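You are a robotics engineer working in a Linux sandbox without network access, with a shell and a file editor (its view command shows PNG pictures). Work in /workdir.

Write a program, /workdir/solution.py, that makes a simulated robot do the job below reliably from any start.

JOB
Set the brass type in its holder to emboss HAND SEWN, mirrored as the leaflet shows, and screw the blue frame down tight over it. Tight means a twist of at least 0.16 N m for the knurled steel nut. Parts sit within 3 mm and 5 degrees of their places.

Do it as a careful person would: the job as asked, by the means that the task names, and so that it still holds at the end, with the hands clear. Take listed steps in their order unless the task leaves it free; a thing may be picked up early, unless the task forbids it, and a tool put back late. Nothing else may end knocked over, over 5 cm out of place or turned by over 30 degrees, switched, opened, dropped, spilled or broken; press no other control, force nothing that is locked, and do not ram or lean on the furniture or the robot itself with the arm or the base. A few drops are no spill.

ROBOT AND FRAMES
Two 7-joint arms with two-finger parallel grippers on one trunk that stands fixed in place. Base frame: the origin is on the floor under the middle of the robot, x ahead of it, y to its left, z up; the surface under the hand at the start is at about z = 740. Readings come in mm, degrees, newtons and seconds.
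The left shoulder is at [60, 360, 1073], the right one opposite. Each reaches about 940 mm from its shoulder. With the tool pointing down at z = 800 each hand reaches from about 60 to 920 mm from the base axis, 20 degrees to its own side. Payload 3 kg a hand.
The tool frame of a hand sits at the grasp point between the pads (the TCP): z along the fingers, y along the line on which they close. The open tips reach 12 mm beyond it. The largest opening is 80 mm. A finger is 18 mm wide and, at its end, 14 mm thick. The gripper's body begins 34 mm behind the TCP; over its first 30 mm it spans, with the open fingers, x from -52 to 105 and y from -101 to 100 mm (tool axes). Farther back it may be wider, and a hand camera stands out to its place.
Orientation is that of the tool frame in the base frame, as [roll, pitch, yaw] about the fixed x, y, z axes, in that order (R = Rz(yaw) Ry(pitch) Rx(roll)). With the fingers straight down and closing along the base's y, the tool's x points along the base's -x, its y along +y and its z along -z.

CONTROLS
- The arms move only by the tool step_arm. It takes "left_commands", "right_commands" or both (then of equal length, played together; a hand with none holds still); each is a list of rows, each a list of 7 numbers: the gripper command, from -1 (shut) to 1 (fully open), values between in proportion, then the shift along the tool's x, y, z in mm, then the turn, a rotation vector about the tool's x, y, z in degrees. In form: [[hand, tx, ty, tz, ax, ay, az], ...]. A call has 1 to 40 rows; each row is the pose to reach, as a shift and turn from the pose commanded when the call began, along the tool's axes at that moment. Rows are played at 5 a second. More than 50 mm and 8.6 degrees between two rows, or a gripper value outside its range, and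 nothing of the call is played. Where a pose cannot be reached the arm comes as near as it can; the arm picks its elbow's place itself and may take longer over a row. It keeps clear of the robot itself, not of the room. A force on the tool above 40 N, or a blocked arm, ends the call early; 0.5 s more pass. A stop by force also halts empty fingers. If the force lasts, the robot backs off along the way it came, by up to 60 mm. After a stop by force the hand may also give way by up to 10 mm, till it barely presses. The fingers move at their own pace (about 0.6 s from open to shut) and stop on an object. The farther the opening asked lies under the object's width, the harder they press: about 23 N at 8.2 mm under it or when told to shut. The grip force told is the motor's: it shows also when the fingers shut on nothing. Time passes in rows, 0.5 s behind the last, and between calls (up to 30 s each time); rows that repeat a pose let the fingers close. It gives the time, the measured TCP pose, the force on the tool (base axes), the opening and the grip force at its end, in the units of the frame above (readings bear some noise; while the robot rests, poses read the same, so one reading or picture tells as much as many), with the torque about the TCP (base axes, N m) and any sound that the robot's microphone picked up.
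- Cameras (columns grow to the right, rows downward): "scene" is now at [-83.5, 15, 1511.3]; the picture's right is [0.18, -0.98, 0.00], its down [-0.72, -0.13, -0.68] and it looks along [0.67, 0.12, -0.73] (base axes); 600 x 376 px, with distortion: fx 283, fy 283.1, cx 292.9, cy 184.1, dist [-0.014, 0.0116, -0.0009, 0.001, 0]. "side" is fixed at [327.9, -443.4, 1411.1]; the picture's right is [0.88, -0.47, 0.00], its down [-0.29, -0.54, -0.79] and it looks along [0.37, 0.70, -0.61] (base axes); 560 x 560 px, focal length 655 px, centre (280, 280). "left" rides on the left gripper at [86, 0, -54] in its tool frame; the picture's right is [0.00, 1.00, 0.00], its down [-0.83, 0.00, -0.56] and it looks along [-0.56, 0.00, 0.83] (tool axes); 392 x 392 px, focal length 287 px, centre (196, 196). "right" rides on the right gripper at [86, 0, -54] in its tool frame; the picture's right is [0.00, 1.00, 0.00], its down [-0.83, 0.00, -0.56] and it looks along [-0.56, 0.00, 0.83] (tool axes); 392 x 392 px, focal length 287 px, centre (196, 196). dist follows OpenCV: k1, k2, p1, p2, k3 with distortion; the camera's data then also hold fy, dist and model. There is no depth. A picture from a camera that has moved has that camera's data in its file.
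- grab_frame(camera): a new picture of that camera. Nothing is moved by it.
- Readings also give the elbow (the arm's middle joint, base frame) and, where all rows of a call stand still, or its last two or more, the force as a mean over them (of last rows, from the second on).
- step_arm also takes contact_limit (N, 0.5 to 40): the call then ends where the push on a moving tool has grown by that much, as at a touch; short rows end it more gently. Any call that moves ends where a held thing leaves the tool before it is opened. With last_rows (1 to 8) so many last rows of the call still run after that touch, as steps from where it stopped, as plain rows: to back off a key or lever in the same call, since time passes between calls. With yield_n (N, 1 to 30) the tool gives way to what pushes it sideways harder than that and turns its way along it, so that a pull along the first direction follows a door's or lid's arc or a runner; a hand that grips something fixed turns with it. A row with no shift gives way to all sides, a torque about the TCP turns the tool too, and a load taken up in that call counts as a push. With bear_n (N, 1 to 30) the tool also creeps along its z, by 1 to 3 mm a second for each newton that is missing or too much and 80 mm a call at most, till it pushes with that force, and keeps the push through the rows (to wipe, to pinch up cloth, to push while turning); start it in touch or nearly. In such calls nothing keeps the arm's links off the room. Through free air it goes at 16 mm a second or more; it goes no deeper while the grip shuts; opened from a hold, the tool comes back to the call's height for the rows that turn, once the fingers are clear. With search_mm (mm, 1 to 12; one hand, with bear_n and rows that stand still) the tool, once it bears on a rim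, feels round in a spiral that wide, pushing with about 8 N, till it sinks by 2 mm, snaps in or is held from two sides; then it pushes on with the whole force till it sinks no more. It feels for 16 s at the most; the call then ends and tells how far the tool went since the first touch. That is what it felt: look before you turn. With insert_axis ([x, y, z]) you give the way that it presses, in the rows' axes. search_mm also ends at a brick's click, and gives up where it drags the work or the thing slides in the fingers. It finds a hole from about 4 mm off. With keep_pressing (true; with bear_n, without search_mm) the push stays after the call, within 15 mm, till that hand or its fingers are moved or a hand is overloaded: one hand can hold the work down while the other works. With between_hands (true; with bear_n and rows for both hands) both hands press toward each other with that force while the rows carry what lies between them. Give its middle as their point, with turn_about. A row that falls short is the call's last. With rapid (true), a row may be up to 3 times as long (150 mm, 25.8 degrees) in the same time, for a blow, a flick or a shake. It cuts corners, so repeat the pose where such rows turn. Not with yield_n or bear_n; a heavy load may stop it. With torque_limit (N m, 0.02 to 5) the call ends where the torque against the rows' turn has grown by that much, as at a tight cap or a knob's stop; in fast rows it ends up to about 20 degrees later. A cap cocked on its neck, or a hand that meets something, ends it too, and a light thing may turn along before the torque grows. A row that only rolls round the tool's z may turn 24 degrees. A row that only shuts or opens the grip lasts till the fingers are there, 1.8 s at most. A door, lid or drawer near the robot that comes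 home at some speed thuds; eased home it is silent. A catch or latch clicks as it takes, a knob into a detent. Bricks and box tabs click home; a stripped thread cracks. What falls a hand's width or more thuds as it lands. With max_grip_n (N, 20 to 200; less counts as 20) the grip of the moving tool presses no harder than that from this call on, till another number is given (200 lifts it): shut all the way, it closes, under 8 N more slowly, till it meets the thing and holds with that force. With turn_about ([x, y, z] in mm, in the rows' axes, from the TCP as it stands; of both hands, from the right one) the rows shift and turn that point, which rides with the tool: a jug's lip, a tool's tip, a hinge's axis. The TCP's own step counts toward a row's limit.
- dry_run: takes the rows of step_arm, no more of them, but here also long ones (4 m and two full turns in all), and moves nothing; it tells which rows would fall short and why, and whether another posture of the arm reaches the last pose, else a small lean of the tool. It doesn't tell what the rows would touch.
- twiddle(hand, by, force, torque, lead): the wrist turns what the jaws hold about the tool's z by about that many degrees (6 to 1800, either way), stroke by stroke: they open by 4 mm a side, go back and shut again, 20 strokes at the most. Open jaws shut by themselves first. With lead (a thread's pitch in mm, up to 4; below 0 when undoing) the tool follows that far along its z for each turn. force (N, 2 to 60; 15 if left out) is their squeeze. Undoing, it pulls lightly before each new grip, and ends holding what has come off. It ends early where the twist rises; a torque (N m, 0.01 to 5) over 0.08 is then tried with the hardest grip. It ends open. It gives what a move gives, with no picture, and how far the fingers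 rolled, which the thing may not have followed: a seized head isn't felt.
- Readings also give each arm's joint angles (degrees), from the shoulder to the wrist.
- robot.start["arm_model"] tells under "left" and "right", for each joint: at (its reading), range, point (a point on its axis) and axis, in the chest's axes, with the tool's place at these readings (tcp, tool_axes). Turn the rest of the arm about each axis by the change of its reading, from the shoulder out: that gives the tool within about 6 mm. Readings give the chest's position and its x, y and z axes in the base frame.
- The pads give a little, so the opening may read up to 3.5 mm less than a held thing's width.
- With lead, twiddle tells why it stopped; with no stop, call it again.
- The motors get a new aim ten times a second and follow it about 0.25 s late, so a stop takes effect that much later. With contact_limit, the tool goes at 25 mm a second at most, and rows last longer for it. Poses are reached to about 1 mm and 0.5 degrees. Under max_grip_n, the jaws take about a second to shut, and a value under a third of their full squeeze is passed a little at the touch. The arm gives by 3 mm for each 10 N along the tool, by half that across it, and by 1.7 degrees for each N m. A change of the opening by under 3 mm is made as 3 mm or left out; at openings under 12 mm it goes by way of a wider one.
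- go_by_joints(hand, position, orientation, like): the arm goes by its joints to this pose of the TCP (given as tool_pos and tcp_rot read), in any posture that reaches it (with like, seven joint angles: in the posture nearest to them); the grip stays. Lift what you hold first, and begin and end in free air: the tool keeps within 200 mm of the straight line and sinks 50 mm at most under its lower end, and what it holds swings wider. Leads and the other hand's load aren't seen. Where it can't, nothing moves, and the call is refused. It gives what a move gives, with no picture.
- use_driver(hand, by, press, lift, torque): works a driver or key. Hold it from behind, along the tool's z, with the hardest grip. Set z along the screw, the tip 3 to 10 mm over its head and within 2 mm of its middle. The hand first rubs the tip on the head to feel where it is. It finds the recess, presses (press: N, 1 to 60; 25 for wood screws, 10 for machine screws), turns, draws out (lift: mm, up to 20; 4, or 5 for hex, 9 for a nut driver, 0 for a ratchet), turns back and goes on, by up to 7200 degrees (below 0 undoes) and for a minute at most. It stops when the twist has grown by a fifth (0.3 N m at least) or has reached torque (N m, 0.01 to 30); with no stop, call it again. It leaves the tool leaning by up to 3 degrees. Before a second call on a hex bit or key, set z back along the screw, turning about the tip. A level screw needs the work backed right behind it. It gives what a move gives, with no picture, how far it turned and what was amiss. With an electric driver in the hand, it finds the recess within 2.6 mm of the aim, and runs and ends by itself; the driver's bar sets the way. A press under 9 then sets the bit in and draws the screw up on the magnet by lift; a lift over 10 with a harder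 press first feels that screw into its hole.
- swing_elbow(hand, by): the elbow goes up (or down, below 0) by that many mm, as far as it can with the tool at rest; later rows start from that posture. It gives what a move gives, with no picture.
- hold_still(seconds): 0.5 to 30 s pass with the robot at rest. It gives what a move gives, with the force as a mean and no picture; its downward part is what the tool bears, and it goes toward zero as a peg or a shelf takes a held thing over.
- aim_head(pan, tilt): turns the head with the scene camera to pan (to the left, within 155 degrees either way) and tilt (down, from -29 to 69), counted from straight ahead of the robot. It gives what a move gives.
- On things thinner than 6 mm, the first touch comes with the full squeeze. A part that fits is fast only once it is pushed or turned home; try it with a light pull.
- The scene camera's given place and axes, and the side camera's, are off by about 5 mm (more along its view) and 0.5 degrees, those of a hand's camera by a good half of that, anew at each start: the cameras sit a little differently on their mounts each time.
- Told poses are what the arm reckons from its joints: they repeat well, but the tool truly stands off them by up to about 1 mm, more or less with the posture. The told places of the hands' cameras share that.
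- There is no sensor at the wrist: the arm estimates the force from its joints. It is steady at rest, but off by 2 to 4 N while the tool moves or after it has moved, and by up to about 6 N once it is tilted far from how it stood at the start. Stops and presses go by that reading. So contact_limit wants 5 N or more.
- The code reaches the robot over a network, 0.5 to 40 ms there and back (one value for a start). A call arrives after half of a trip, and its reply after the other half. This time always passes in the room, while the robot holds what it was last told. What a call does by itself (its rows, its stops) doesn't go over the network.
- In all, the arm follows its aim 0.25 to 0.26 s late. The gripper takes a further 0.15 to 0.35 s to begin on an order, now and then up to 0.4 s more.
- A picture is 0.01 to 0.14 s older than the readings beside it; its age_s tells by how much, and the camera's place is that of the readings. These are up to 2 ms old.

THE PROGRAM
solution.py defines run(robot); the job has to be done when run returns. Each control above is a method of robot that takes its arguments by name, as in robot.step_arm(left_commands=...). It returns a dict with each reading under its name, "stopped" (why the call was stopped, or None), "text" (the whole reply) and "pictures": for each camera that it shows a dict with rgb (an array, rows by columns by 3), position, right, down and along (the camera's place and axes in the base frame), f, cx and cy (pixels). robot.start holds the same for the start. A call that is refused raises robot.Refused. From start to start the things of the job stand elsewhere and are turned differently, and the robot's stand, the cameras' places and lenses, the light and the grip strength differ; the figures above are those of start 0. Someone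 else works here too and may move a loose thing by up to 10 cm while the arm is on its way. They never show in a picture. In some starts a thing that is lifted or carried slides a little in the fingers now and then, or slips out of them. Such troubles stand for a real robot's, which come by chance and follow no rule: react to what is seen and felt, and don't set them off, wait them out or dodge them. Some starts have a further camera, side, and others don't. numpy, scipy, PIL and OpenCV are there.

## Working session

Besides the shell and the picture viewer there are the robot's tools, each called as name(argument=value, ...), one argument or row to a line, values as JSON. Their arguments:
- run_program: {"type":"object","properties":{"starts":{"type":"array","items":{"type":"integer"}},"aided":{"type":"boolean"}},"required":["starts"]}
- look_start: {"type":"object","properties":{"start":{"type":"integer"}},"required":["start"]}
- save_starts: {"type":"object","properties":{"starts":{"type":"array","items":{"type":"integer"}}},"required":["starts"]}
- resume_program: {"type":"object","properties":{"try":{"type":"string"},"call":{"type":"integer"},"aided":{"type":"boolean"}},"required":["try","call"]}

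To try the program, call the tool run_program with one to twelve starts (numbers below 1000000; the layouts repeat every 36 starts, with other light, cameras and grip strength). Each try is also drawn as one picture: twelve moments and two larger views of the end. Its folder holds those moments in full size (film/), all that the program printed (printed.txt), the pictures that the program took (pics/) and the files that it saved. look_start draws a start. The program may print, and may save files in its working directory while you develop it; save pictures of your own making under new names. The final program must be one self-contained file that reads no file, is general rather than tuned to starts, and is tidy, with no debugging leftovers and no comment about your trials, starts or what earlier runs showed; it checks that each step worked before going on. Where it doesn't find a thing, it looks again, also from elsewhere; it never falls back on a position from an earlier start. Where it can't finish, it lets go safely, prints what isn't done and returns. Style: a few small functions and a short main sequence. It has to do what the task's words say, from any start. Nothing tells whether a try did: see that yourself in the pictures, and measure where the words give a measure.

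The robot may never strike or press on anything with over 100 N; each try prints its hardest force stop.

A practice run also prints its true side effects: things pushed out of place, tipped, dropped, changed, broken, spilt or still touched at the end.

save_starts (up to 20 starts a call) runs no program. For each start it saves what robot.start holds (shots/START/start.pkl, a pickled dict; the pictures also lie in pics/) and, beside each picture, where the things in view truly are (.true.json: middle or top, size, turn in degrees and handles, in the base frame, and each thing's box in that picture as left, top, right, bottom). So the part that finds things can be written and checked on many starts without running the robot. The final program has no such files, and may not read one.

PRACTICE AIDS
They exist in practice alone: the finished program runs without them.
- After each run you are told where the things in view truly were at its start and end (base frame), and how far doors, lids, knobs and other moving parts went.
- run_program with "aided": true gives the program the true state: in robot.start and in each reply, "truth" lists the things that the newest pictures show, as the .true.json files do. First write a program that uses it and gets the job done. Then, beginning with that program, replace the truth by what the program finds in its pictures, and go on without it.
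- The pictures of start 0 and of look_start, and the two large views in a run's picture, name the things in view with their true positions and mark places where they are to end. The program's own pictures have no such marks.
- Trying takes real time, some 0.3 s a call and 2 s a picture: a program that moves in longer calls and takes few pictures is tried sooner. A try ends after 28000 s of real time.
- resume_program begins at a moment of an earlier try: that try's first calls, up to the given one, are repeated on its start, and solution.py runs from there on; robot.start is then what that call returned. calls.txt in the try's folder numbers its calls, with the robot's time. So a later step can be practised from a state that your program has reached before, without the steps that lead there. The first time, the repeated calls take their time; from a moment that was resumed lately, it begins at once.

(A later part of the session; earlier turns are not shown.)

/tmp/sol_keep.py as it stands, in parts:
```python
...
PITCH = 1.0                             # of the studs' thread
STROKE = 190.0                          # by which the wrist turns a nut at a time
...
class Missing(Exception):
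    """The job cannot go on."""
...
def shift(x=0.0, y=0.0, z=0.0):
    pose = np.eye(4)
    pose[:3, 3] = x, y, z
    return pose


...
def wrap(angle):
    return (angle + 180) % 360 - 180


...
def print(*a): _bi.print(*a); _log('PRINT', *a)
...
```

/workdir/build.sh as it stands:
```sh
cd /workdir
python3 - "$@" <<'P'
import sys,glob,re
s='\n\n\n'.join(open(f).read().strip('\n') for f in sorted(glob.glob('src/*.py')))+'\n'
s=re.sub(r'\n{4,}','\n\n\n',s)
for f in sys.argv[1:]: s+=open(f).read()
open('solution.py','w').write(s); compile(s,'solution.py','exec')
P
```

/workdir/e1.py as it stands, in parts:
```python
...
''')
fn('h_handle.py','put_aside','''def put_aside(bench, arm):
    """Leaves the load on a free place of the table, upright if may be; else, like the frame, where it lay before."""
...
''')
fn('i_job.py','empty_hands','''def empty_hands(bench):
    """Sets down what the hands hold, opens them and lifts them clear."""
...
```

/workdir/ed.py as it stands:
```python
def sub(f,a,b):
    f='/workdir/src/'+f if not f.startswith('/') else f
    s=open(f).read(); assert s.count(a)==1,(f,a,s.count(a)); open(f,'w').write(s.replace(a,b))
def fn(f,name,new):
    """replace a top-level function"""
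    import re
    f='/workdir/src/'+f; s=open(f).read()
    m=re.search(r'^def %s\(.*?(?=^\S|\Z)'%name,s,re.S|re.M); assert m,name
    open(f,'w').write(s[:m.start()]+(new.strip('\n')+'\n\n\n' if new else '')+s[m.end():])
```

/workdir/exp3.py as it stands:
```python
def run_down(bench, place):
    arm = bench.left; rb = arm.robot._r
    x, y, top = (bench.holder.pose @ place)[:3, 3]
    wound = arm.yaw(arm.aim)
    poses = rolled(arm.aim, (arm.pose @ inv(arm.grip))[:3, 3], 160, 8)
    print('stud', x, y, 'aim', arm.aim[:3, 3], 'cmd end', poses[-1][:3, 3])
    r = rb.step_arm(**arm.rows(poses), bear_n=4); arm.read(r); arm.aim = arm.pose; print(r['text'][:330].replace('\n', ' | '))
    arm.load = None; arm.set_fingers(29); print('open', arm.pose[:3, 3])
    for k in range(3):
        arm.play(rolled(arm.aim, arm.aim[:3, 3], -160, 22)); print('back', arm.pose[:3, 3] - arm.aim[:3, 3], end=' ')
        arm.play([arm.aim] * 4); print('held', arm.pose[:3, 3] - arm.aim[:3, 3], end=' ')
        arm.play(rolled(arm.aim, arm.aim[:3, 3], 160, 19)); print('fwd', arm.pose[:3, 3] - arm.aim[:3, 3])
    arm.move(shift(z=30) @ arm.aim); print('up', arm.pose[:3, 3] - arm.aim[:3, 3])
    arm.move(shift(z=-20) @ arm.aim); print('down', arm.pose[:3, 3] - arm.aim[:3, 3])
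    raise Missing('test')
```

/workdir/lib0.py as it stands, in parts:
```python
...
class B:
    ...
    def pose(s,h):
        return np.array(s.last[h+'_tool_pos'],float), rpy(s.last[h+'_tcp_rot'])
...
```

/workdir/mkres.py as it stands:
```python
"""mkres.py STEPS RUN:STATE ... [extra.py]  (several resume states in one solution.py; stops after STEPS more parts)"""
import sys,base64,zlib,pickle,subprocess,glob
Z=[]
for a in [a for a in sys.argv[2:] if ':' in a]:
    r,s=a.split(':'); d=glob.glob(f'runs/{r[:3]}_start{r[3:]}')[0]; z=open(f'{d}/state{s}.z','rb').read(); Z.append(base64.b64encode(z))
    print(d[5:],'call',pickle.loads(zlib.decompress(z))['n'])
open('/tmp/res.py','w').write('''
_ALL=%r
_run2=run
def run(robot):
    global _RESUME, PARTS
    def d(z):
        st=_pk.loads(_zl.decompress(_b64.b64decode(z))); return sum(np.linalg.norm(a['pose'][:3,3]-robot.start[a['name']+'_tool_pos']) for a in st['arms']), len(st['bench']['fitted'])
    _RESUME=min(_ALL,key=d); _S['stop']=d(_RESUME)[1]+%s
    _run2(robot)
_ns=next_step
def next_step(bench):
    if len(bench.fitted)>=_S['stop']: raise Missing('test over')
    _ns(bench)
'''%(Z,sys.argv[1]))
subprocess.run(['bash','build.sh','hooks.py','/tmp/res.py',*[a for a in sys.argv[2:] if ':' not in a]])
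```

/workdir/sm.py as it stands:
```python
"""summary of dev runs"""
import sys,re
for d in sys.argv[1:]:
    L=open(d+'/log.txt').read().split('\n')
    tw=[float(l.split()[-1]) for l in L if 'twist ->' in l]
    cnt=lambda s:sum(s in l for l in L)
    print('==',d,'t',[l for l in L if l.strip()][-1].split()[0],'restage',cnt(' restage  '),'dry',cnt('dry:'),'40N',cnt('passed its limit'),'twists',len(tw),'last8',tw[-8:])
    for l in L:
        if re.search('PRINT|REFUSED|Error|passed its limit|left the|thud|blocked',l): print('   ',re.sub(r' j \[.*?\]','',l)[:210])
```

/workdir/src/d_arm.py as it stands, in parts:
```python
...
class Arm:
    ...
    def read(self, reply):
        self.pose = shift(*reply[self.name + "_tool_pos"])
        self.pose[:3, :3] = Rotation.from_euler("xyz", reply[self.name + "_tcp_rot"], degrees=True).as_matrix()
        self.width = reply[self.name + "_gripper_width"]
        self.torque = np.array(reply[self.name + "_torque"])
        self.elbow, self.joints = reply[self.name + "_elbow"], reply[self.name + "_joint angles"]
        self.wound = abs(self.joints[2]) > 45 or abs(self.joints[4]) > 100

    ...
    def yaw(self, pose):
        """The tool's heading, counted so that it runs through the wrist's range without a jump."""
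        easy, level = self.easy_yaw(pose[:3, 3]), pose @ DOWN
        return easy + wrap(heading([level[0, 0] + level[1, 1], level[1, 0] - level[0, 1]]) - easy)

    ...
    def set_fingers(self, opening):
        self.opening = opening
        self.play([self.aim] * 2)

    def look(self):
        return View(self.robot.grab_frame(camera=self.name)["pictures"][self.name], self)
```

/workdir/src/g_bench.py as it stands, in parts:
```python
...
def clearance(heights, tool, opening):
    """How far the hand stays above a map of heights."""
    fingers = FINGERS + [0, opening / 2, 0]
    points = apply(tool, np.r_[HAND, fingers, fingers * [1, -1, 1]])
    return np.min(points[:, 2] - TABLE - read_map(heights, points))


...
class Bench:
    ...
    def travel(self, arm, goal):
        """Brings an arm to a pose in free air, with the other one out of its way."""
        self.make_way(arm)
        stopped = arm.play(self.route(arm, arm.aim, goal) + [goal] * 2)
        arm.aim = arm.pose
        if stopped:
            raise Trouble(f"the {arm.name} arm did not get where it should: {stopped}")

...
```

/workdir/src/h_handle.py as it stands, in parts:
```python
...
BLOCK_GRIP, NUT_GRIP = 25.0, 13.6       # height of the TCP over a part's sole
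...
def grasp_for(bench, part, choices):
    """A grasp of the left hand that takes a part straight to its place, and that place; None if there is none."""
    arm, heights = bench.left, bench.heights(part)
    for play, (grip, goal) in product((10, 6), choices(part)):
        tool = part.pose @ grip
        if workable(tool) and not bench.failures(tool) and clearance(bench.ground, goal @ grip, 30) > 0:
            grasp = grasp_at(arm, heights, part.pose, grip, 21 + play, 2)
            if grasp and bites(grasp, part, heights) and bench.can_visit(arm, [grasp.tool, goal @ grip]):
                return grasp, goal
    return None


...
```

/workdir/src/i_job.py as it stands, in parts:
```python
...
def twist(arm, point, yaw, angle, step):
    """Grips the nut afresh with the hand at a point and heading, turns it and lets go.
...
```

resume_program(
  try="042_start278",
  call=401,
  aided=true,
)

```text
start 278: the program ran to its end; ended at 712 s after 13 calls; force stops 0; side effects: none; picture: runs/044_start278/film.png
truly, at the start (base frame, mm): type holder middle [637.0, 95.0, 758.0], turned -92.0 degrees; diamond type block middle [570.0, 284.0, 764.0], turned 111.0 degrees; letter n type block middle [787.0, 264.0, 756.0], turned -17.0 degrees; letter w type block middle [836.0, 311.0, 756.0], turned 87.0 degrees; letter e type block middle [762.0, -123.0, 756.0], turned 34.0 degrees; letter s type block middle [399.0, 163.0, 756.0], turned -179.0 degrees; blank space block middle [727.0, 351.0, 753.0], turned 113.0 degrees; letter d type block middle [657.0, -85.0, 764.0], turned 143.0 degrees; letter n type block middle [579.0, 458.0, 756.0], turned -149.0 degrees; letter a type block middle [639.0, -260.0, 749.0], turned 110.0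 degrees; letter h type block middle [599.0, 336.0, 764.0], turned -88.0 degrees; diamond type block middle [396.0, -102.0, 756.0], turned -13.0 degrees; blue clamp frame middle [504.0, 90.0, 756.0], turned -93.0 degrees; knurled steel nut middle [737.0, -207.0, 745.0], turned -47.0 degrees; knurled steel nut middle [548.0, -105.0, 753.0], turned -113.0 degrees; letter b type block middle [531.0, 338.0, 764.0], turned -86.0 degrees
truly, at the end (base frame, mm): type holder middle [637.0, 95.0, 758.0], turned -92.0 degrees; diamond type block middle [593.0, 182.0, 768.0], turned 88.0 degrees; letter n type block middle [588.0, 64.0, 768.0], turned 88.0 degrees; letter w type block middle [592.0, 146.0, 768.0], turned -92.0 degrees; letter e type block middle [590.0, 126.0, 768.0], turned -92.0 degrees; letter s type block middle [590.0, 110.0, 768.0], turned -92.0 degrees; blank space block middle [589.0, 96.0, 765.0], turned 88.0 degrees; letter d type block middle [589.0, 81.0, 768.0], turned -92.0 degrees; letter n type block middle [592.0, 167.0, 768.0], turned 88.0 degrees; letter a type block middle [587.0, 46.0, 768.0], turned -92.0 degrees; letter h type block middle [587.0, 28.0, 768.0], turned -92.0 degrees; diamond type block middle [586.0, 11.0, 768.0], turned -92.0 degrees; blue clamp frame middle [589.0, 96.0, 765.0], turned -92.0 degrees; knurled steel nut middle [737.0, -207.0, 745.0], turned -47.0 degrees; knurled steel nut middle [595.0, 225.0, 779.0], turned -156.0 degrees; type board middle [591.0, 343.0, 744.0], turned -86.0 degrees
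stud 594.0021084294267 223.43996326799885 aim [595.1 224.6 787.4] cmd end [593.3 222.2 787.4]
time: 708.2 | left_tool_pos: [594.8, 225.1, 788.4] | left_tcp_rot: [179.8, 0.1, 56.3] | left_contact_force: [3.1, 5.6, 2.1] | left_torque: [0.02, 0.08, -0.04] | left_gripper_width: 20.3 | left_grasp_force: 29.7 | left_joint angles: [-21.6, 35.5, 33.1, 123.7, -37.7, 31.0, -83.9] | left_elbow: [299.1, 405.8, 1289.8] | right_tool_pos: [619.9, -579.9
open [594.8 225.1 788.4]
return _persist(bench)
  File "solution.py", line 1553, in next_step
    screw_nut(bench, -1 if done == len(ROW) + 1 else 1)
    ~~~~~~~~~^^^^^^^^^^^^^^^^^^^^^^^^^^^^^^^^^^^^^^^^^^
  File "solution.py", line 1623, in g
    try: r = f(*a, **k)
             ~^^^^^^^^^
  File "solution.py", line 1487, in screw_nut
    run_down(bench, place)
    ~~~~~~~~^^^^^^^^^^^^^^
  File "solution.py", line 1695, in run_down
    arm.play(rolled(arm.aim, arm.aim[:3, 3], -160, 22)); print('back', arm.pose[:3, 3] - arm.aim[:3, 3], end=' ')
                                                         ~~~~~^^^^^^^^^^^^^^^^^^^^^^^^^^^^^^^^^^^^^^^^^^^^^^^^^^^
TypeError: print() got an unexpected keyword argument 'end'

t 712.1 calls 413 pics 3 cpu 0
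```

```bash
cd /workdir; sed -i "s/, end=' ')/)/g" exp3.py; sed -i "s/; print(r\['text'\]\[:330\].replace('\\\\n', ' | '))//" exp3.py; sed -i "s/print('open', arm.pose\[:3, 3\])/print('open', arm.pose[:3, 3], 'cmd - aim', poses[-1][:3, 3] - arm.aim[:3, 3], tilt(arm.pose @ DOWN))/" exp3.py; sed -i "s/print('fwd', arm.pose\[:3, 3\] - arm.aim\[:3, 3\])/print('fwd', arm.pose[:3, 3] - arm.aim[:3, 3], round(tilt(arm.pose @ DOWN), 1))/" exp3.py; cat exp3.py; python3 mkres.py 1 042287:n408 042278:13 exp3.py
```

```text
def run_down(bench, place):
    arm = bench.left; rb = arm.robot._r
    x, y, top = (bench.holder.pose @ place)[:3, 3]
    wound = arm.yaw(arm.aim)
    poses = rolled(arm.aim, (arm.pose @ inv(arm.grip))[:3, 3], 160, 8)
    print('stud', x, y, 'aim', arm.aim[:3, 3], 'cmd end', poses[-1][:3, 3])
    r = rb.step_arm(**arm.rows(poses), bear_n=4); arm.read(r); arm.aim = arm.pose
    arm.load = None; arm.set_fingers(29); print('open', arm.pose[:3, 3], 'cmd - aim', poses[-1][:3, 3] - arm.aim[:3, 3], tilt(arm.pose @ DOWN))
    for k in range(3):
        arm.play(rolled(arm.aim, arm.aim[:3, 3], -160, 22)); print('back', arm.pose[:3, 3] - arm.aim[:3, 3])
        arm.play([arm.aim] * 4); print('held', arm.pose[:3, 3] - arm.aim[:3, 3])
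        arm.play(rolled(arm.aim, arm.aim[:3, 3], 160, 19)); print('fwd', arm.pose[:3, 3] - arm.aim[:3, 3], round(tilt(arm.pose @ DOWN), 1))
    arm.move(shift(z=30) @ arm.aim); print('up', arm.pose[:3, 3] - arm.aim[:3, 3])
    arm.move(shift(z=-20) @ arm.aim); print('down', arm.pose[:3, 3] - arm.aim[:3, 3])
    raise Missing('test')
042_start287 call 408
042_start278 call 401
```

resume_program(
  try="042_start287",
  call=408,
  aided=true,
)

```text
start 287: the program ran to its end; ended at 739 s after 33 calls; force stops 0; side effects: none; picture: runs/045_start287/film.png
truly, at the start (base frame, mm): type holder middle [671.0, 148.0, 758.0], turned -90.0 degrees; diamond type block middle [738.0, 323.0, 756.0], turned 26.0 degrees; letter n type block middle [670.0, 381.0, 764.0], turned 77.0 degrees; letter w type block middle [434.0, 466.0, 756.0], turned 68.0 degrees; letter e type block middle [709.0, -208.0, 756.0], turned -35.0 degrees; letter s type block middle [759.0, 467.0, 756.0], turned -141.0 degrees; blank space block middle [643.0, 549.0, 753.0], turned -52.0 degrees; letter d type block middle [375.0, 2.0, 756.0], turned -173.0 degrees; letter n type block middle [399.0, 286.0, 756.0], turned 71.0 degrees; letter a type block middle [443.0, 169.0, 756.0], turned 132.0 degrees; letter h type block middle [429.0, 414.0, 756.0], turned -86.0 degrees; diamond type block middle [767.0, -50.0, 756.0], turned 42.0 degrees; blue clamp frame middle [547.0, 161.0, 756.0], turned -91.0 degrees; knurled steel nut middle [554.0, -161.0, 753.0], turned 178.0 degrees; knurled steel nut middle [703.0, -117.0, 753.0], turned -73.0 degrees; letter b type block middle [545.0, 405.0, 764.0], turned -90.0 degrees
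truly, at the end (base frame, mm): type holder middle [671.0, 148.0, 758.0], turned -90.0 degrees; diamond type block middle [623.0, 234.0, 768.0], turned 90.0 degrees; letter n type block middle [623.0, 219.0, 768.0], turned 90.0 degrees; letter w type block middle [623.0, 198.0, 768.0], turned -90.0 degrees; letter e type block middle [624.0, 178.0, 768.0], turned -90.0 degrees; letter s type block middle [623.0, 162.0, 768.0], turned -90.0 degrees; blank space block middle [623.0, 148.0, 765.0], turned -90.0 degrees; letter d type block middle [623.0, 133.0, 768.0], turned -90.0 degrees; letter n type block middle [623.0, 116.0, 768.0], turned 90.0 degrees; letter a type block middle [623.0, 98.0, 768.0], turned -90.0 degrees; letter h type block middle [623.0, 80.0, 768.0], turned -90.0 degrees; diamond type block middle [623.0, 63.0, 768.0], turned -90.0 degrees; blue clamp frame middle [624.0, 148.0, 765.0], turned -90.0 degrees; knurled steel nut middle [623.0, 277.0, 779.0], turned 85.0 degrees; knurled steel nut middle [703.0, -117.0, 753.0], turned -73.0 degrees; bare handle rod middle [565.0, -570.0, 860.0], turned -90.0 degrees
stud 621.9619822140422 275.27203570351617 aim [622.4 275.7 787.7] cmd end [620.4 273.2 787.7]
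open [624.  277.3 787.3] cmd - aim [-3.6 -4.1  0.4] 0.5099017024400777
back [-2.5 -3.7 -2.5]
held [-2.6 -3.7 -2.7]
fwd [-2.9 -3.4 -2.9] 0.4
back [-2.8 -3.5 -2.7]
held [-2.7 -3.5 -2.7]
fwd [-3.  -4.4 -3.1] 0.6
back [-2.9 -3.4 -2.5]
held [-3.  -3.8 -2.5]
fwd [-2.7 -4.5 -2.9] 0.6
up [-3.  -3.7 -3.1]
down [-3.2 -3.4 -2.8]
Stopped, as test. Not in place: nut, nut
t 739.2 calls 440 pics 5 cpu 1
```

resume_program(
  try="042_start278",
  call=401,
  aided=true,
)

```text
start 278: the program ran to its end; ended at 737 s after 27 calls; force stops 0; side effects: none; picture: runs/046_start278/film.png
truly, at the start (base frame, mm): type holder middle [637.0, 95.0, 758.0], turned -92.0 degrees; diamond type block middle [570.0, 284.0, 764.0], turned 111.0 degrees; letter n type block middle [787.0, 264.0, 756.0], turned -17.0 degrees; letter w type block middle [836.0, 311.0, 756.0], turned 87.0 degrees; letter e type block middle [762.0, -123.0, 756.0], turned 34.0 degrees; letter s type block middle [399.0, 163.0, 756.0], turned -179.0 degrees; blank space block middle [727.0, 351.0, 753.0], turned 113.0 degrees; letter d type block middle [657.0, -85.0, 764.0], turned 143.0 degrees; letter n type block middle [579.0, 458.0, 756.0], turned -149.0 degrees; letter a type block middle [639.0, -260.0, 749.0], turned 110.0 degrees; letter h type block middle [599.0, 336.0, 764.0], turned -88.0 degrees; diamond type block middle [396.0, -102.0, 756.0], turned -13.0 degrees; blue clamp frame middle [504.0, 90.0, 756.0], turned -93.0 degrees; knurled steel nut middle [737.0, -207.0, 745.0], turned -47.0 degrees; knurled steel nut middle [548.0, -105.0, 753.0], turned -113.0 degrees; letter b type block middle [531.0, 338.0, 764.0], turned -86.0 degrees
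truly, at the end (base frame, mm): type holder middle [637.0, 95.0, 758.0], turned -92.0 degrees; diamond type block middle [593.0, 182.0, 768.0], turned 88.0 degrees; letter n type block middle [588.0, 64.0, 768.0], turned 88.0 degrees; letter w type block middle [592.0, 146.0, 768.0], turned -92.0 degrees; letter e type block middle [590.0, 126.0, 768.0], turned -92.0 degrees; letter s type block middle [590.0, 110.0, 768.0], turned -92.0 degrees; blank space block middle [589.0, 96.0, 765.0], turned 88.0 degrees; letter d type block middle [589.0, 81.0, 768.0], turned -92.0 degrees; letter n type block middle [592.0, 167.0, 768.0], turned 88.0 degrees; letter a type block middle [587.0, 46.0, 768.0], turned -92.0 degrees; letter h type block middle [587.0, 28.0, 768.0], turned -92.0 degrees; diamond type block middle [586.0, 11.0, 768.0], turned -92.0 degrees; blue clamp frame middle [589.0, 96.0, 765.0], turned -92.0 degrees; knurled steel nut middle [737.0, -207.0, 745.0], turned -47.0 degrees; knurled steel nut middle [595.0, 225.0, 779.0], turned -162.0 degrees; bare handle rod middle [565.0, -620.0, 860.0], turned -90.0 degrees
stud 594.3775349574668 223.6476625679185 aim [594.2 224.7 788.8] cmd end [593.4 222.3 788.8]
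open [594.8 225.2 787.9] cmd - aim [-1.5 -2.9  0.9] 0.10000000000019954
back [-1.  -3.4 -2. ]
held [-1.1 -3.4 -2.1]
fwd [-0.8 -3.2 -1.9] 0.2
back [-0.8 -3.  -1.7]
held [-0.9 -3.6 -1.5]
fwd [-1.4 -3.4 -1.9] 0.1
back [-0.9 -3.5 -1.9]
held [-1.  -3.5 -1.9]
fwd [-1.2 -3.2 -2. ] 0.2
up [-1.1 -3.4 -1.6]
down [-1.4 -3.5 -2. ]
Stopped, as test. Not in place: nut, nut
t 736.9 calls 427 pics 3 cpu 0
```

```bash
cd /workdir; ls exp*.py; for f in exp1.py exp2.py; do echo "== $f"; cat $f 2>/dev/null | cut -c1-190 | head -40; done; grep -n "^TIGHT\|^STROKE\|^PITCH\|TIGHT =" src/*.py
```

```text
exp1.py
exp2.py
exp3.py
== exp1.py


def _yaw(arm):
    arm.look()
    t = min((t for t in _S['truth'] if 'nut' in t['name']), key=lambda t: np.linalg.norm(np.array(t['centre']) - arm.pose[:3, 3]))
    return t['yaw']
def run_down(bench, place):
    arm = bench.left
    x, y, top = (bench.holder.pose @ place)[:3, 3]
    seat, wound = TABLE + DECK + 5, arm.yaw(arm.aim)
    y0 = _yaw(arm)
    rel = lambda: int(wrap(y0 - _yaw(arm)))
    arm.play(rolled(arm.aim, (arm.pose @ inv(arm.grip))[:3, 3], 160, 8), bear_n=4)
    arm.load = None
    arm.set_fingers(29)
    for height in np.arange(top - 0.5, seat - 0.3, -PITCH * STROKE / 360)[:10]:
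        twist(arm, [x, y, height + NUT_GRIP + 1], wound, STROKE, 19)
    point = [x, y, seat + NUT_GRIP + 0.8]
    _bi.print('after 10', rel())
    twist(arm, point, wound, max(5, -25 - rel()), 8)
    def series(name, yaws, angle, step):
        _bi.print(name, ' '.join('%.2f@%d' % (twist(arm, point, yaw, angle, step), rel()) for yaw in yaws))
    series('fine', [wound - 90 - 3 * k for k in range(18)], 3, 1)
    series('long', [wound], STROKE, 19)
    series('mine', [wound - STROKE + 7.5 * k for k in range(8)], 10, 2)
    series('mine', [wound - STROKE + 7.5 * k for k in range(8)], 10, 2)
    series('fast10', [wound - STROKE + 7.5 * k for k in range(8)], 10, 10)
    series('fast22', [wound - STROKE + 7.5 * k for k in range(8)], 22, 22)
    for tq in (0.16, 0.2):
        r = arm.robot.twiddle(hand='left', by=60, force=60, torque=tq, lead=1)
        arm.read(r); arm.aim = arm.pose
        _bi.print('twiddle', tq, rel(), r['text'][:260].replace('\n', ' '))
    raise Missing('experiment over')
== exp2.py


_hover = hover; _D = dict(n=0, rng=None, last=None)
def hover(bench, place, above):
    arm = bench.left
    rng = _D['rng'] = _D['rng'] or np.random.default_rng(int(bench.holder.pose[0, 3] * 100))
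    name = arm.load.name
    if _D['n'] < 7 and _D['last'] != _STEP[0] and rng.random() < {'nut': 0.9, 'frame': 0.6}.get(name, 0.15):
        _D['n'] += 1; _D['last'] = _STEP[0]
        goal = bench.holder.pose @ shift(*above) @ place @ arm.grip
        base = bench.frame.pose if bench.frame is not None and rng.random() < 0.35 else bench.holder.pose
        point = apply(base, [rng.uniform(-130, 130), rng.uniform(-25, 25), 0]); point[2] = TRAVEL
        if name == 'frame':
            point = arm.pose[:3, 3] + rng.uniform(0.1, 0.9) * (goal[:3, 3] - arm.pose[:3, 3]); point[2] = TRAVEL
        way = unit((point - arm.pose[:3, 3]) * [1, 1, 0])
        if bench.can_visit(arm, [at(point - 40 * way, goal), at(point + 20 * way, goal)]):
            bench.travel(arm, at(point - 40 * way, goal))
            _log('INJECT', name, point, apply(inv(bench.holder.pose), point))
            arm.opening = arm.width + 10
            arm.move(at(point + 20 * way, goal), 15)
            arm.set_fingers(SHUT)
    return _hover(bench, place, above)
src/a_base.py:20:PITCH = 1.0                             # of the studs' thread
src/a_base.py:21:STROKE = 190.0                          # by which the wrist turns a nut at a time
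src/a_base.py:22:TIGHT = 0.16                            # N m
```

```bash
cd /workdir; cat > e3.py <<'E'
from ed import *
sub('i_job.py','''    arm.set_fingers(29)
    for height in np.arange(top - 0.5, seat - 0.3, -PITCH * STROKE / 360):
        twist(arm, [x, y, height + NUT_GRIP + 1], wound, STROKE, 19)
    point, twists = [x, y, seat + NUT_GRIP + 0.8], []
''','''    arm.set_fingers(29)
    bench.travel(arm, shift(z=4) @ arm.aim)
    for height in np.arange(top - 0.5, seat - 0.3, -PITCH * STROKE / 360):
        twist(arm, [x, y, height + NUT_GRIP + 0.5], wound, STROKE, 19)
    point, twists = [x, y, seat + NUT_GRIP + 0.3], []
''')
sub('h_handle.py','clearance(bench.ground, goal @ grip, 30) > 0:','clearance(bench.ground, goal @ grip, 30) > -30:')
E
python3 e3.py; awk 'length>120' src/*.py; grep -n "start_nut" -A60 runs/019_start101/log.txt | grep " \. l" | cut -c1-175 | head -24
cat > exp4.py <<'E'


def _yaw(arm):
    arm.look()
    return min((t for t in _S['truth'] if 'nut' in t['name']), key=lambda t: np.linalg.norm(np.array(t['centre']) - arm.pose[:3, 3]))['yaw']
_rd = run_down
def run_down(bench, place):
    _rd(bench, place)
    arm = bench.left; point = arm.aim[:3, 3].copy(); yaw = arm.yaw(arm.aim) + 90
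    twist(arm, point, yaw, 0.5, 1); y0 = _yaw(arm)
    r = arm.robot.twiddle(hand='left', by=60, force=60, torque=0.17, lead=1); arm.read(r); arm.aim = arm.pose; y1 = _yaw(arm)
    _bi.print('twiddle 0.17 turned nut by', int(wrap(y0 - y1)), r['text'][:200].replace('\n', ' '))
    _bi.print('undo', ' '.join('%.2f@%d' % (twist(arm, point, yaw + 3 * k, -4, 1), wrap(y1 - _yaw(arm))) for k in range(10)))
    raise Missing('experiment over')
E
python3 mkres.py 1 042287:n408 042278:13 exp4.py
```

```text
767- 445.9 #309     . l 21  [763.7  11.8 810.7] F [ 0.1  0.3 -0.8] Tz -0.01 w 20.6 19.9 j [27 65 -1 54  1 61 50]  
768- 446.8 #310     . l 2  [763.1  11.7 810.6] F [ 0.   0.3 -0.5] Tz 0.05 w 20.6 20.1 j [27 65 -1 54  1 61 50]  
811- 448.0 #312     . l 3  [764.4  12.2 792.5] F [ 0.2 -0.5  0.3] Tz 0.01 w 20.6 19.8 j [26 68 -1 51  2 62 49]  
812- 450.1 #313     . l 10 {'contact_limit': 6} [764.2  12.2 789.5] F [-0.6  1.4  0. ] Tz 0.07 w 20.6 19.4 j [26 69 -1 50  2 62 49] stopped in row 8 (left hand): the force on 
813- 451.2 #314     . l 3  [764.1  12.4 792.4] F [-0.1 -0.5 -1.5] Tz 0.0 w 20.6 20.0 j [26 68 -1 51  2 62 49]  
814- 452.3 #315     . l 3  [764.1  12.4 792.2] F [-0.4 -0.1 -1.2] Tz 0.0 w 20.6 19.7 j [26 68  0 51  2 62 49]  
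815- 454.7 #316     . l 10 {'contact_limit': 6} [764.3  12.8 787.5] F [ 0.4 -0.5  0.6] Tz 0.08 w 20.6 19.7 j [26 69  0 50  2 62 49] stopped in row 10 (left hand): the force on
821- 459.2 #318   . l 20 {'bear_n': 4} [761.1  10.3 787.2] F [0.9 0.5 3. ] Tz 0.09 w 20.6 20.1 j [  16   69   20   54  -23   60 -101]  
822- 460.5 #319   . l 2  [761.9  10.  785.4] F [0.4 1.3 0.6] Tz 0.05 w 28.6 0.0 j [  16   69   20   53  -23   60 -101]  
824- 462.9 #320    . l 9  [764.1  12.3 785.4] F [-0.5  0.4  1.5] Tz 0.05 w 28.6 0.1 j [28 68 -3 52  3 60 49]  
825- 464.2 #321    . l 2  [763.9  12.5 785.6] F [-1.8  3.1  1.2] Tz 0.01 w 21.4 20.3 j [28 68 -3 52  3 60 49]  
042_start287 call 408
042_start278 call 401
```

resume_program(
  try="042_start287",
  call=408,
  aided=true,
)

```text
start 287: the program ran to its end; ended at 922 s after 160 calls; force stops 0; side effects: none; picture: runs/047_start287/film.png
truly, at the start (base frame, mm): type holder middle [671.0, 148.0, 758.0], turned -90.0 degrees; diamond type block middle [738.0, 323.0, 756.0], turned 26.0 degrees; letter n type block middle [670.0, 381.0, 764.0], turned 77.0 degrees; letter w type block middle [434.0, 466.0, 756.0], turned 68.0 degrees; letter e type block middle [709.0, -208.0, 756.0], turned -35.0 degrees; letter s type block middle [759.0, 467.0, 756.0], turned -141.0 degrees; blank space block middle [643.0, 549.0, 753.0], turned -52.0 degrees; letter d type block middle [375.0, 2.0, 756.0], turned -173.0 degrees; letter n type block middle [399.0, 286.0, 756.0], turned 71.0 degrees; letter a type block middle [443.0, 169.0, 756.0], turned 132.0 degrees; letter h type block middle [429.0, 414.0, 756.0], turned -86.0 degrees; diamond type block middle [767.0, -50.0, 756.0], turned 42.0 degrees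; blue clamp frame middle [547.0, 161.0, 756.0], turned -91.0 degrees; knurled steel nut middle [554.0, -161.0, 753.0], turned 178.0 degrees; knurled steel nut middle [703.0, -117.0, 753.0], turned -73.0 degrees; letter b type block middle [545.0, 405.0, 764.0], turned -90.0 degrees
truly, at the end (base frame, mm): type holder middle [670.0, 150.0, 758.0], turned -90.0 degrees; diamond type block middle [622.0, 235.0, 768.0], turned 90.0 degrees; letter n type block middle [622.0, 219.0, 768.0], turned 90.0 degrees; letter w type block middle [622.0, 199.0, 768.0], turned -90.0 degrees; letter e type block middle [623.0, 178.0, 768.0], turned -90.0 degrees; letter s type block middle [622.0, 163.0, 768.0], turned -90.0 degrees; blank space block middle [623.0, 149.0, 765.0], turned -90.0 degrees; letter d type block middle [622.0, 134.0, 768.0], turned -90.0 degrees; letter n type block middle [623.0, 117.0, 768.0], turned 90.0 degrees; letter a type block middle [623.0, 99.0, 768.0], turned -90.0 degrees; letter h type block middle [623.0, 81.0, 768.0], turned -90.0 degrees; diamond type block middle [623.0, 64.0, 768.0], turned -90.0 degrees; blue clamp frame middle [623.0, 149.0, 765.0], turned -90.0 degrees; knurled steel nut middle [622.0, 278.0, 773.0], turned -79.0 degrees; knurled steel nut middle [703.0, -117.0, 753.0], turned -73.0 degrees; bare handle rod middle [565.0, -570.0, 860.0], turned -90.0 degrees
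twiddle 0.17 turned nut by 0 time: 865.9 left_tool_pos: [622.4, 276.5, 782.8] left_tcp_rot: [-180.0, -0.1, 164.3] left_contact_force: [-0.6, 0.0, -0.2] left_mean force: [-0.51, 0.09, -0.13] left_torque: [-0.05, -0.27, 0.01] left_
undo -0.05@0 -0.18@0 -0.23@0 -0.39@0 -0.30@0 -0.14@-1 -0.23@-1 -0.21@-1 -0.16@-1 -0.14@-1
Stopped, as experiment over. Not in place: nut, nut
t 921.6 calls 568 pics 17 cpu 1
```

resume_program(
  try="042_start278",
  call=401,
  aided=true,
)

```text
start 278: the program ran to its end; ended at 925 s after 154 calls; force stops 0; side effects: none; picture: runs/048_start278/film.png
truly, at the start (base frame, mm): type holder middle [637.0, 95.0, 758.0], turned -92.0 degrees; diamond type block middle [570.0, 284.0, 764.0], turned 111.0 degrees; letter n type block middle [787.0, 264.0, 756.0], turned -17.0 degrees; letter w type block middle [836.0, 311.0, 756.0], turned 87.0 degrees; letter e type block middle [762.0, -123.0, 756.0], turned 34.0 degrees; letter s type block middle [399.0, 163.0, 756.0], turned -179.0 degrees; blank space block middle [727.0, 351.0, 753.0], turned 113.0 degrees; letter d type block middle [657.0, -85.0, 764.0], turned 143.0 degrees; letter n type block middle [579.0, 458.0, 756.0], turned -149.0 degrees; letter a type block middle [639.0, -260.0, 749.0], turned 110.0 degrees; letter h type block middle [599.0, 336.0, 764.0], turned -88.0 degrees; diamond type block middle [396.0, -102.0, 756.0], turned -13.0 degrees; blue clamp frame middle [504.0, 90.0, 756.0], turned -93.0 degrees; knurled steel nut middle [737.0, -207.0, 745.0], turned -47.0 degrees; knurled steel nut middle [548.0, -105.0, 753.0], turned -113.0 degrees; letter b type block middle [531.0, 338.0, 764.0], turned -86.0 degrees
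truly, at the end (base frame, mm): type holder middle [637.0, 96.0, 758.0], turned -92.0 degrees; diamond type block middle [593.0, 183.0, 768.0], turned 88.0 degrees; letter n type block middle [588.0, 65.0, 768.0], turned 88.0 degrees; letter w type block middle [591.0, 147.0, 768.0], turned -92.0 degrees; letter e type block middle [590.0, 127.0, 768.0], turned -92.0 degrees; letter s type block middle [590.0, 111.0, 768.0], turned -92.0 degrees; blank space block middle [589.0, 97.0, 765.0], turned 88.0 degrees; letter d type block middle [589.0, 82.0, 768.0], turned -92.0 degrees; letter n type block middle [592.0, 168.0, 768.0], turned 88.0 degrees; letter a type block middle [587.0, 47.0, 768.0], turned -92.0 degrees; letter h type block middle [586.0, 29.0, 768.0], turned -92.0 degrees; diamond type block middle [586.0, 12.0, 768.0], turned -92.0 degrees; blue clamp frame middle [589.0, 97.0, 765.0], turned -92.0 degrees; knurled steel nut middle [737.0, -207.0, 745.0], turned -47.0 degrees; knurled steel nut middle [594.0, 226.0, 773.0], turned 8.0 degrees; bare handle rod middle [565.0, -620.0, 860.0], turned -90.0 degrees
twiddle 0.17 turned nut by 0 time: 866.1 left_tool_pos: [595.2, 224.8, 782.3] left_tcp_rot: [180.0, 0.0, 158.1] left_contact_force: [0.1, -1.0, 0.7] left_mean force: [0.09, -1.09, 0.67] left_torque: [0.02, 0.14, -0.16] left_gripp
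undo -0.03@0 -0.07@0 0.00@0 -0.20@0 -0.12@0 -0.17@-2 -0.22@-6 -0.24@-9 -0.14@-13 -0.13@-17
Stopped, as experiment over. Not in place: nut, nut
t 925.1 calls 555 pics 15 cpu 1
```

```bash
cd /workdir; python3 sm.py runs/047_* runs/048_* | cut -c1-200 | grep "=="; grep "twist ->" runs/048_start278/log.txt | awk '{printf "%s ", $NF}'; echo; bash build.sh hooks.py; python3 -c "import ast;ast.parse(open('solution.py').read())"; cp -r src src_bak_049
```

```text
== runs/047_start287 t 921.6 restage 0 dry 0 40N 0 twists 31 last8 [-0.23, -0.39, -0.3, -0.14, -0.23, -0.21, -0.16, -0.14]
== runs/048_start278 t 925.1 restage 0 dry 0 40N 0 twists 31 last8 [0.0, -0.2, -0.12, -0.17, -0.22, -0.24, -0.14, -0.13]
-0.02 0.02 0.05 0.06 0.03 -0.04 0.01 0.00 0.01 -0.02 0.26 0.10 0.21 0.35 -0.03 0.07 0.15 0.18 0.24 0.03 0.07 -0.03 -0.07 0.00 -0.20 -0.12 -0.17 -0.22 -0.24 -0.14 -0.13 
```

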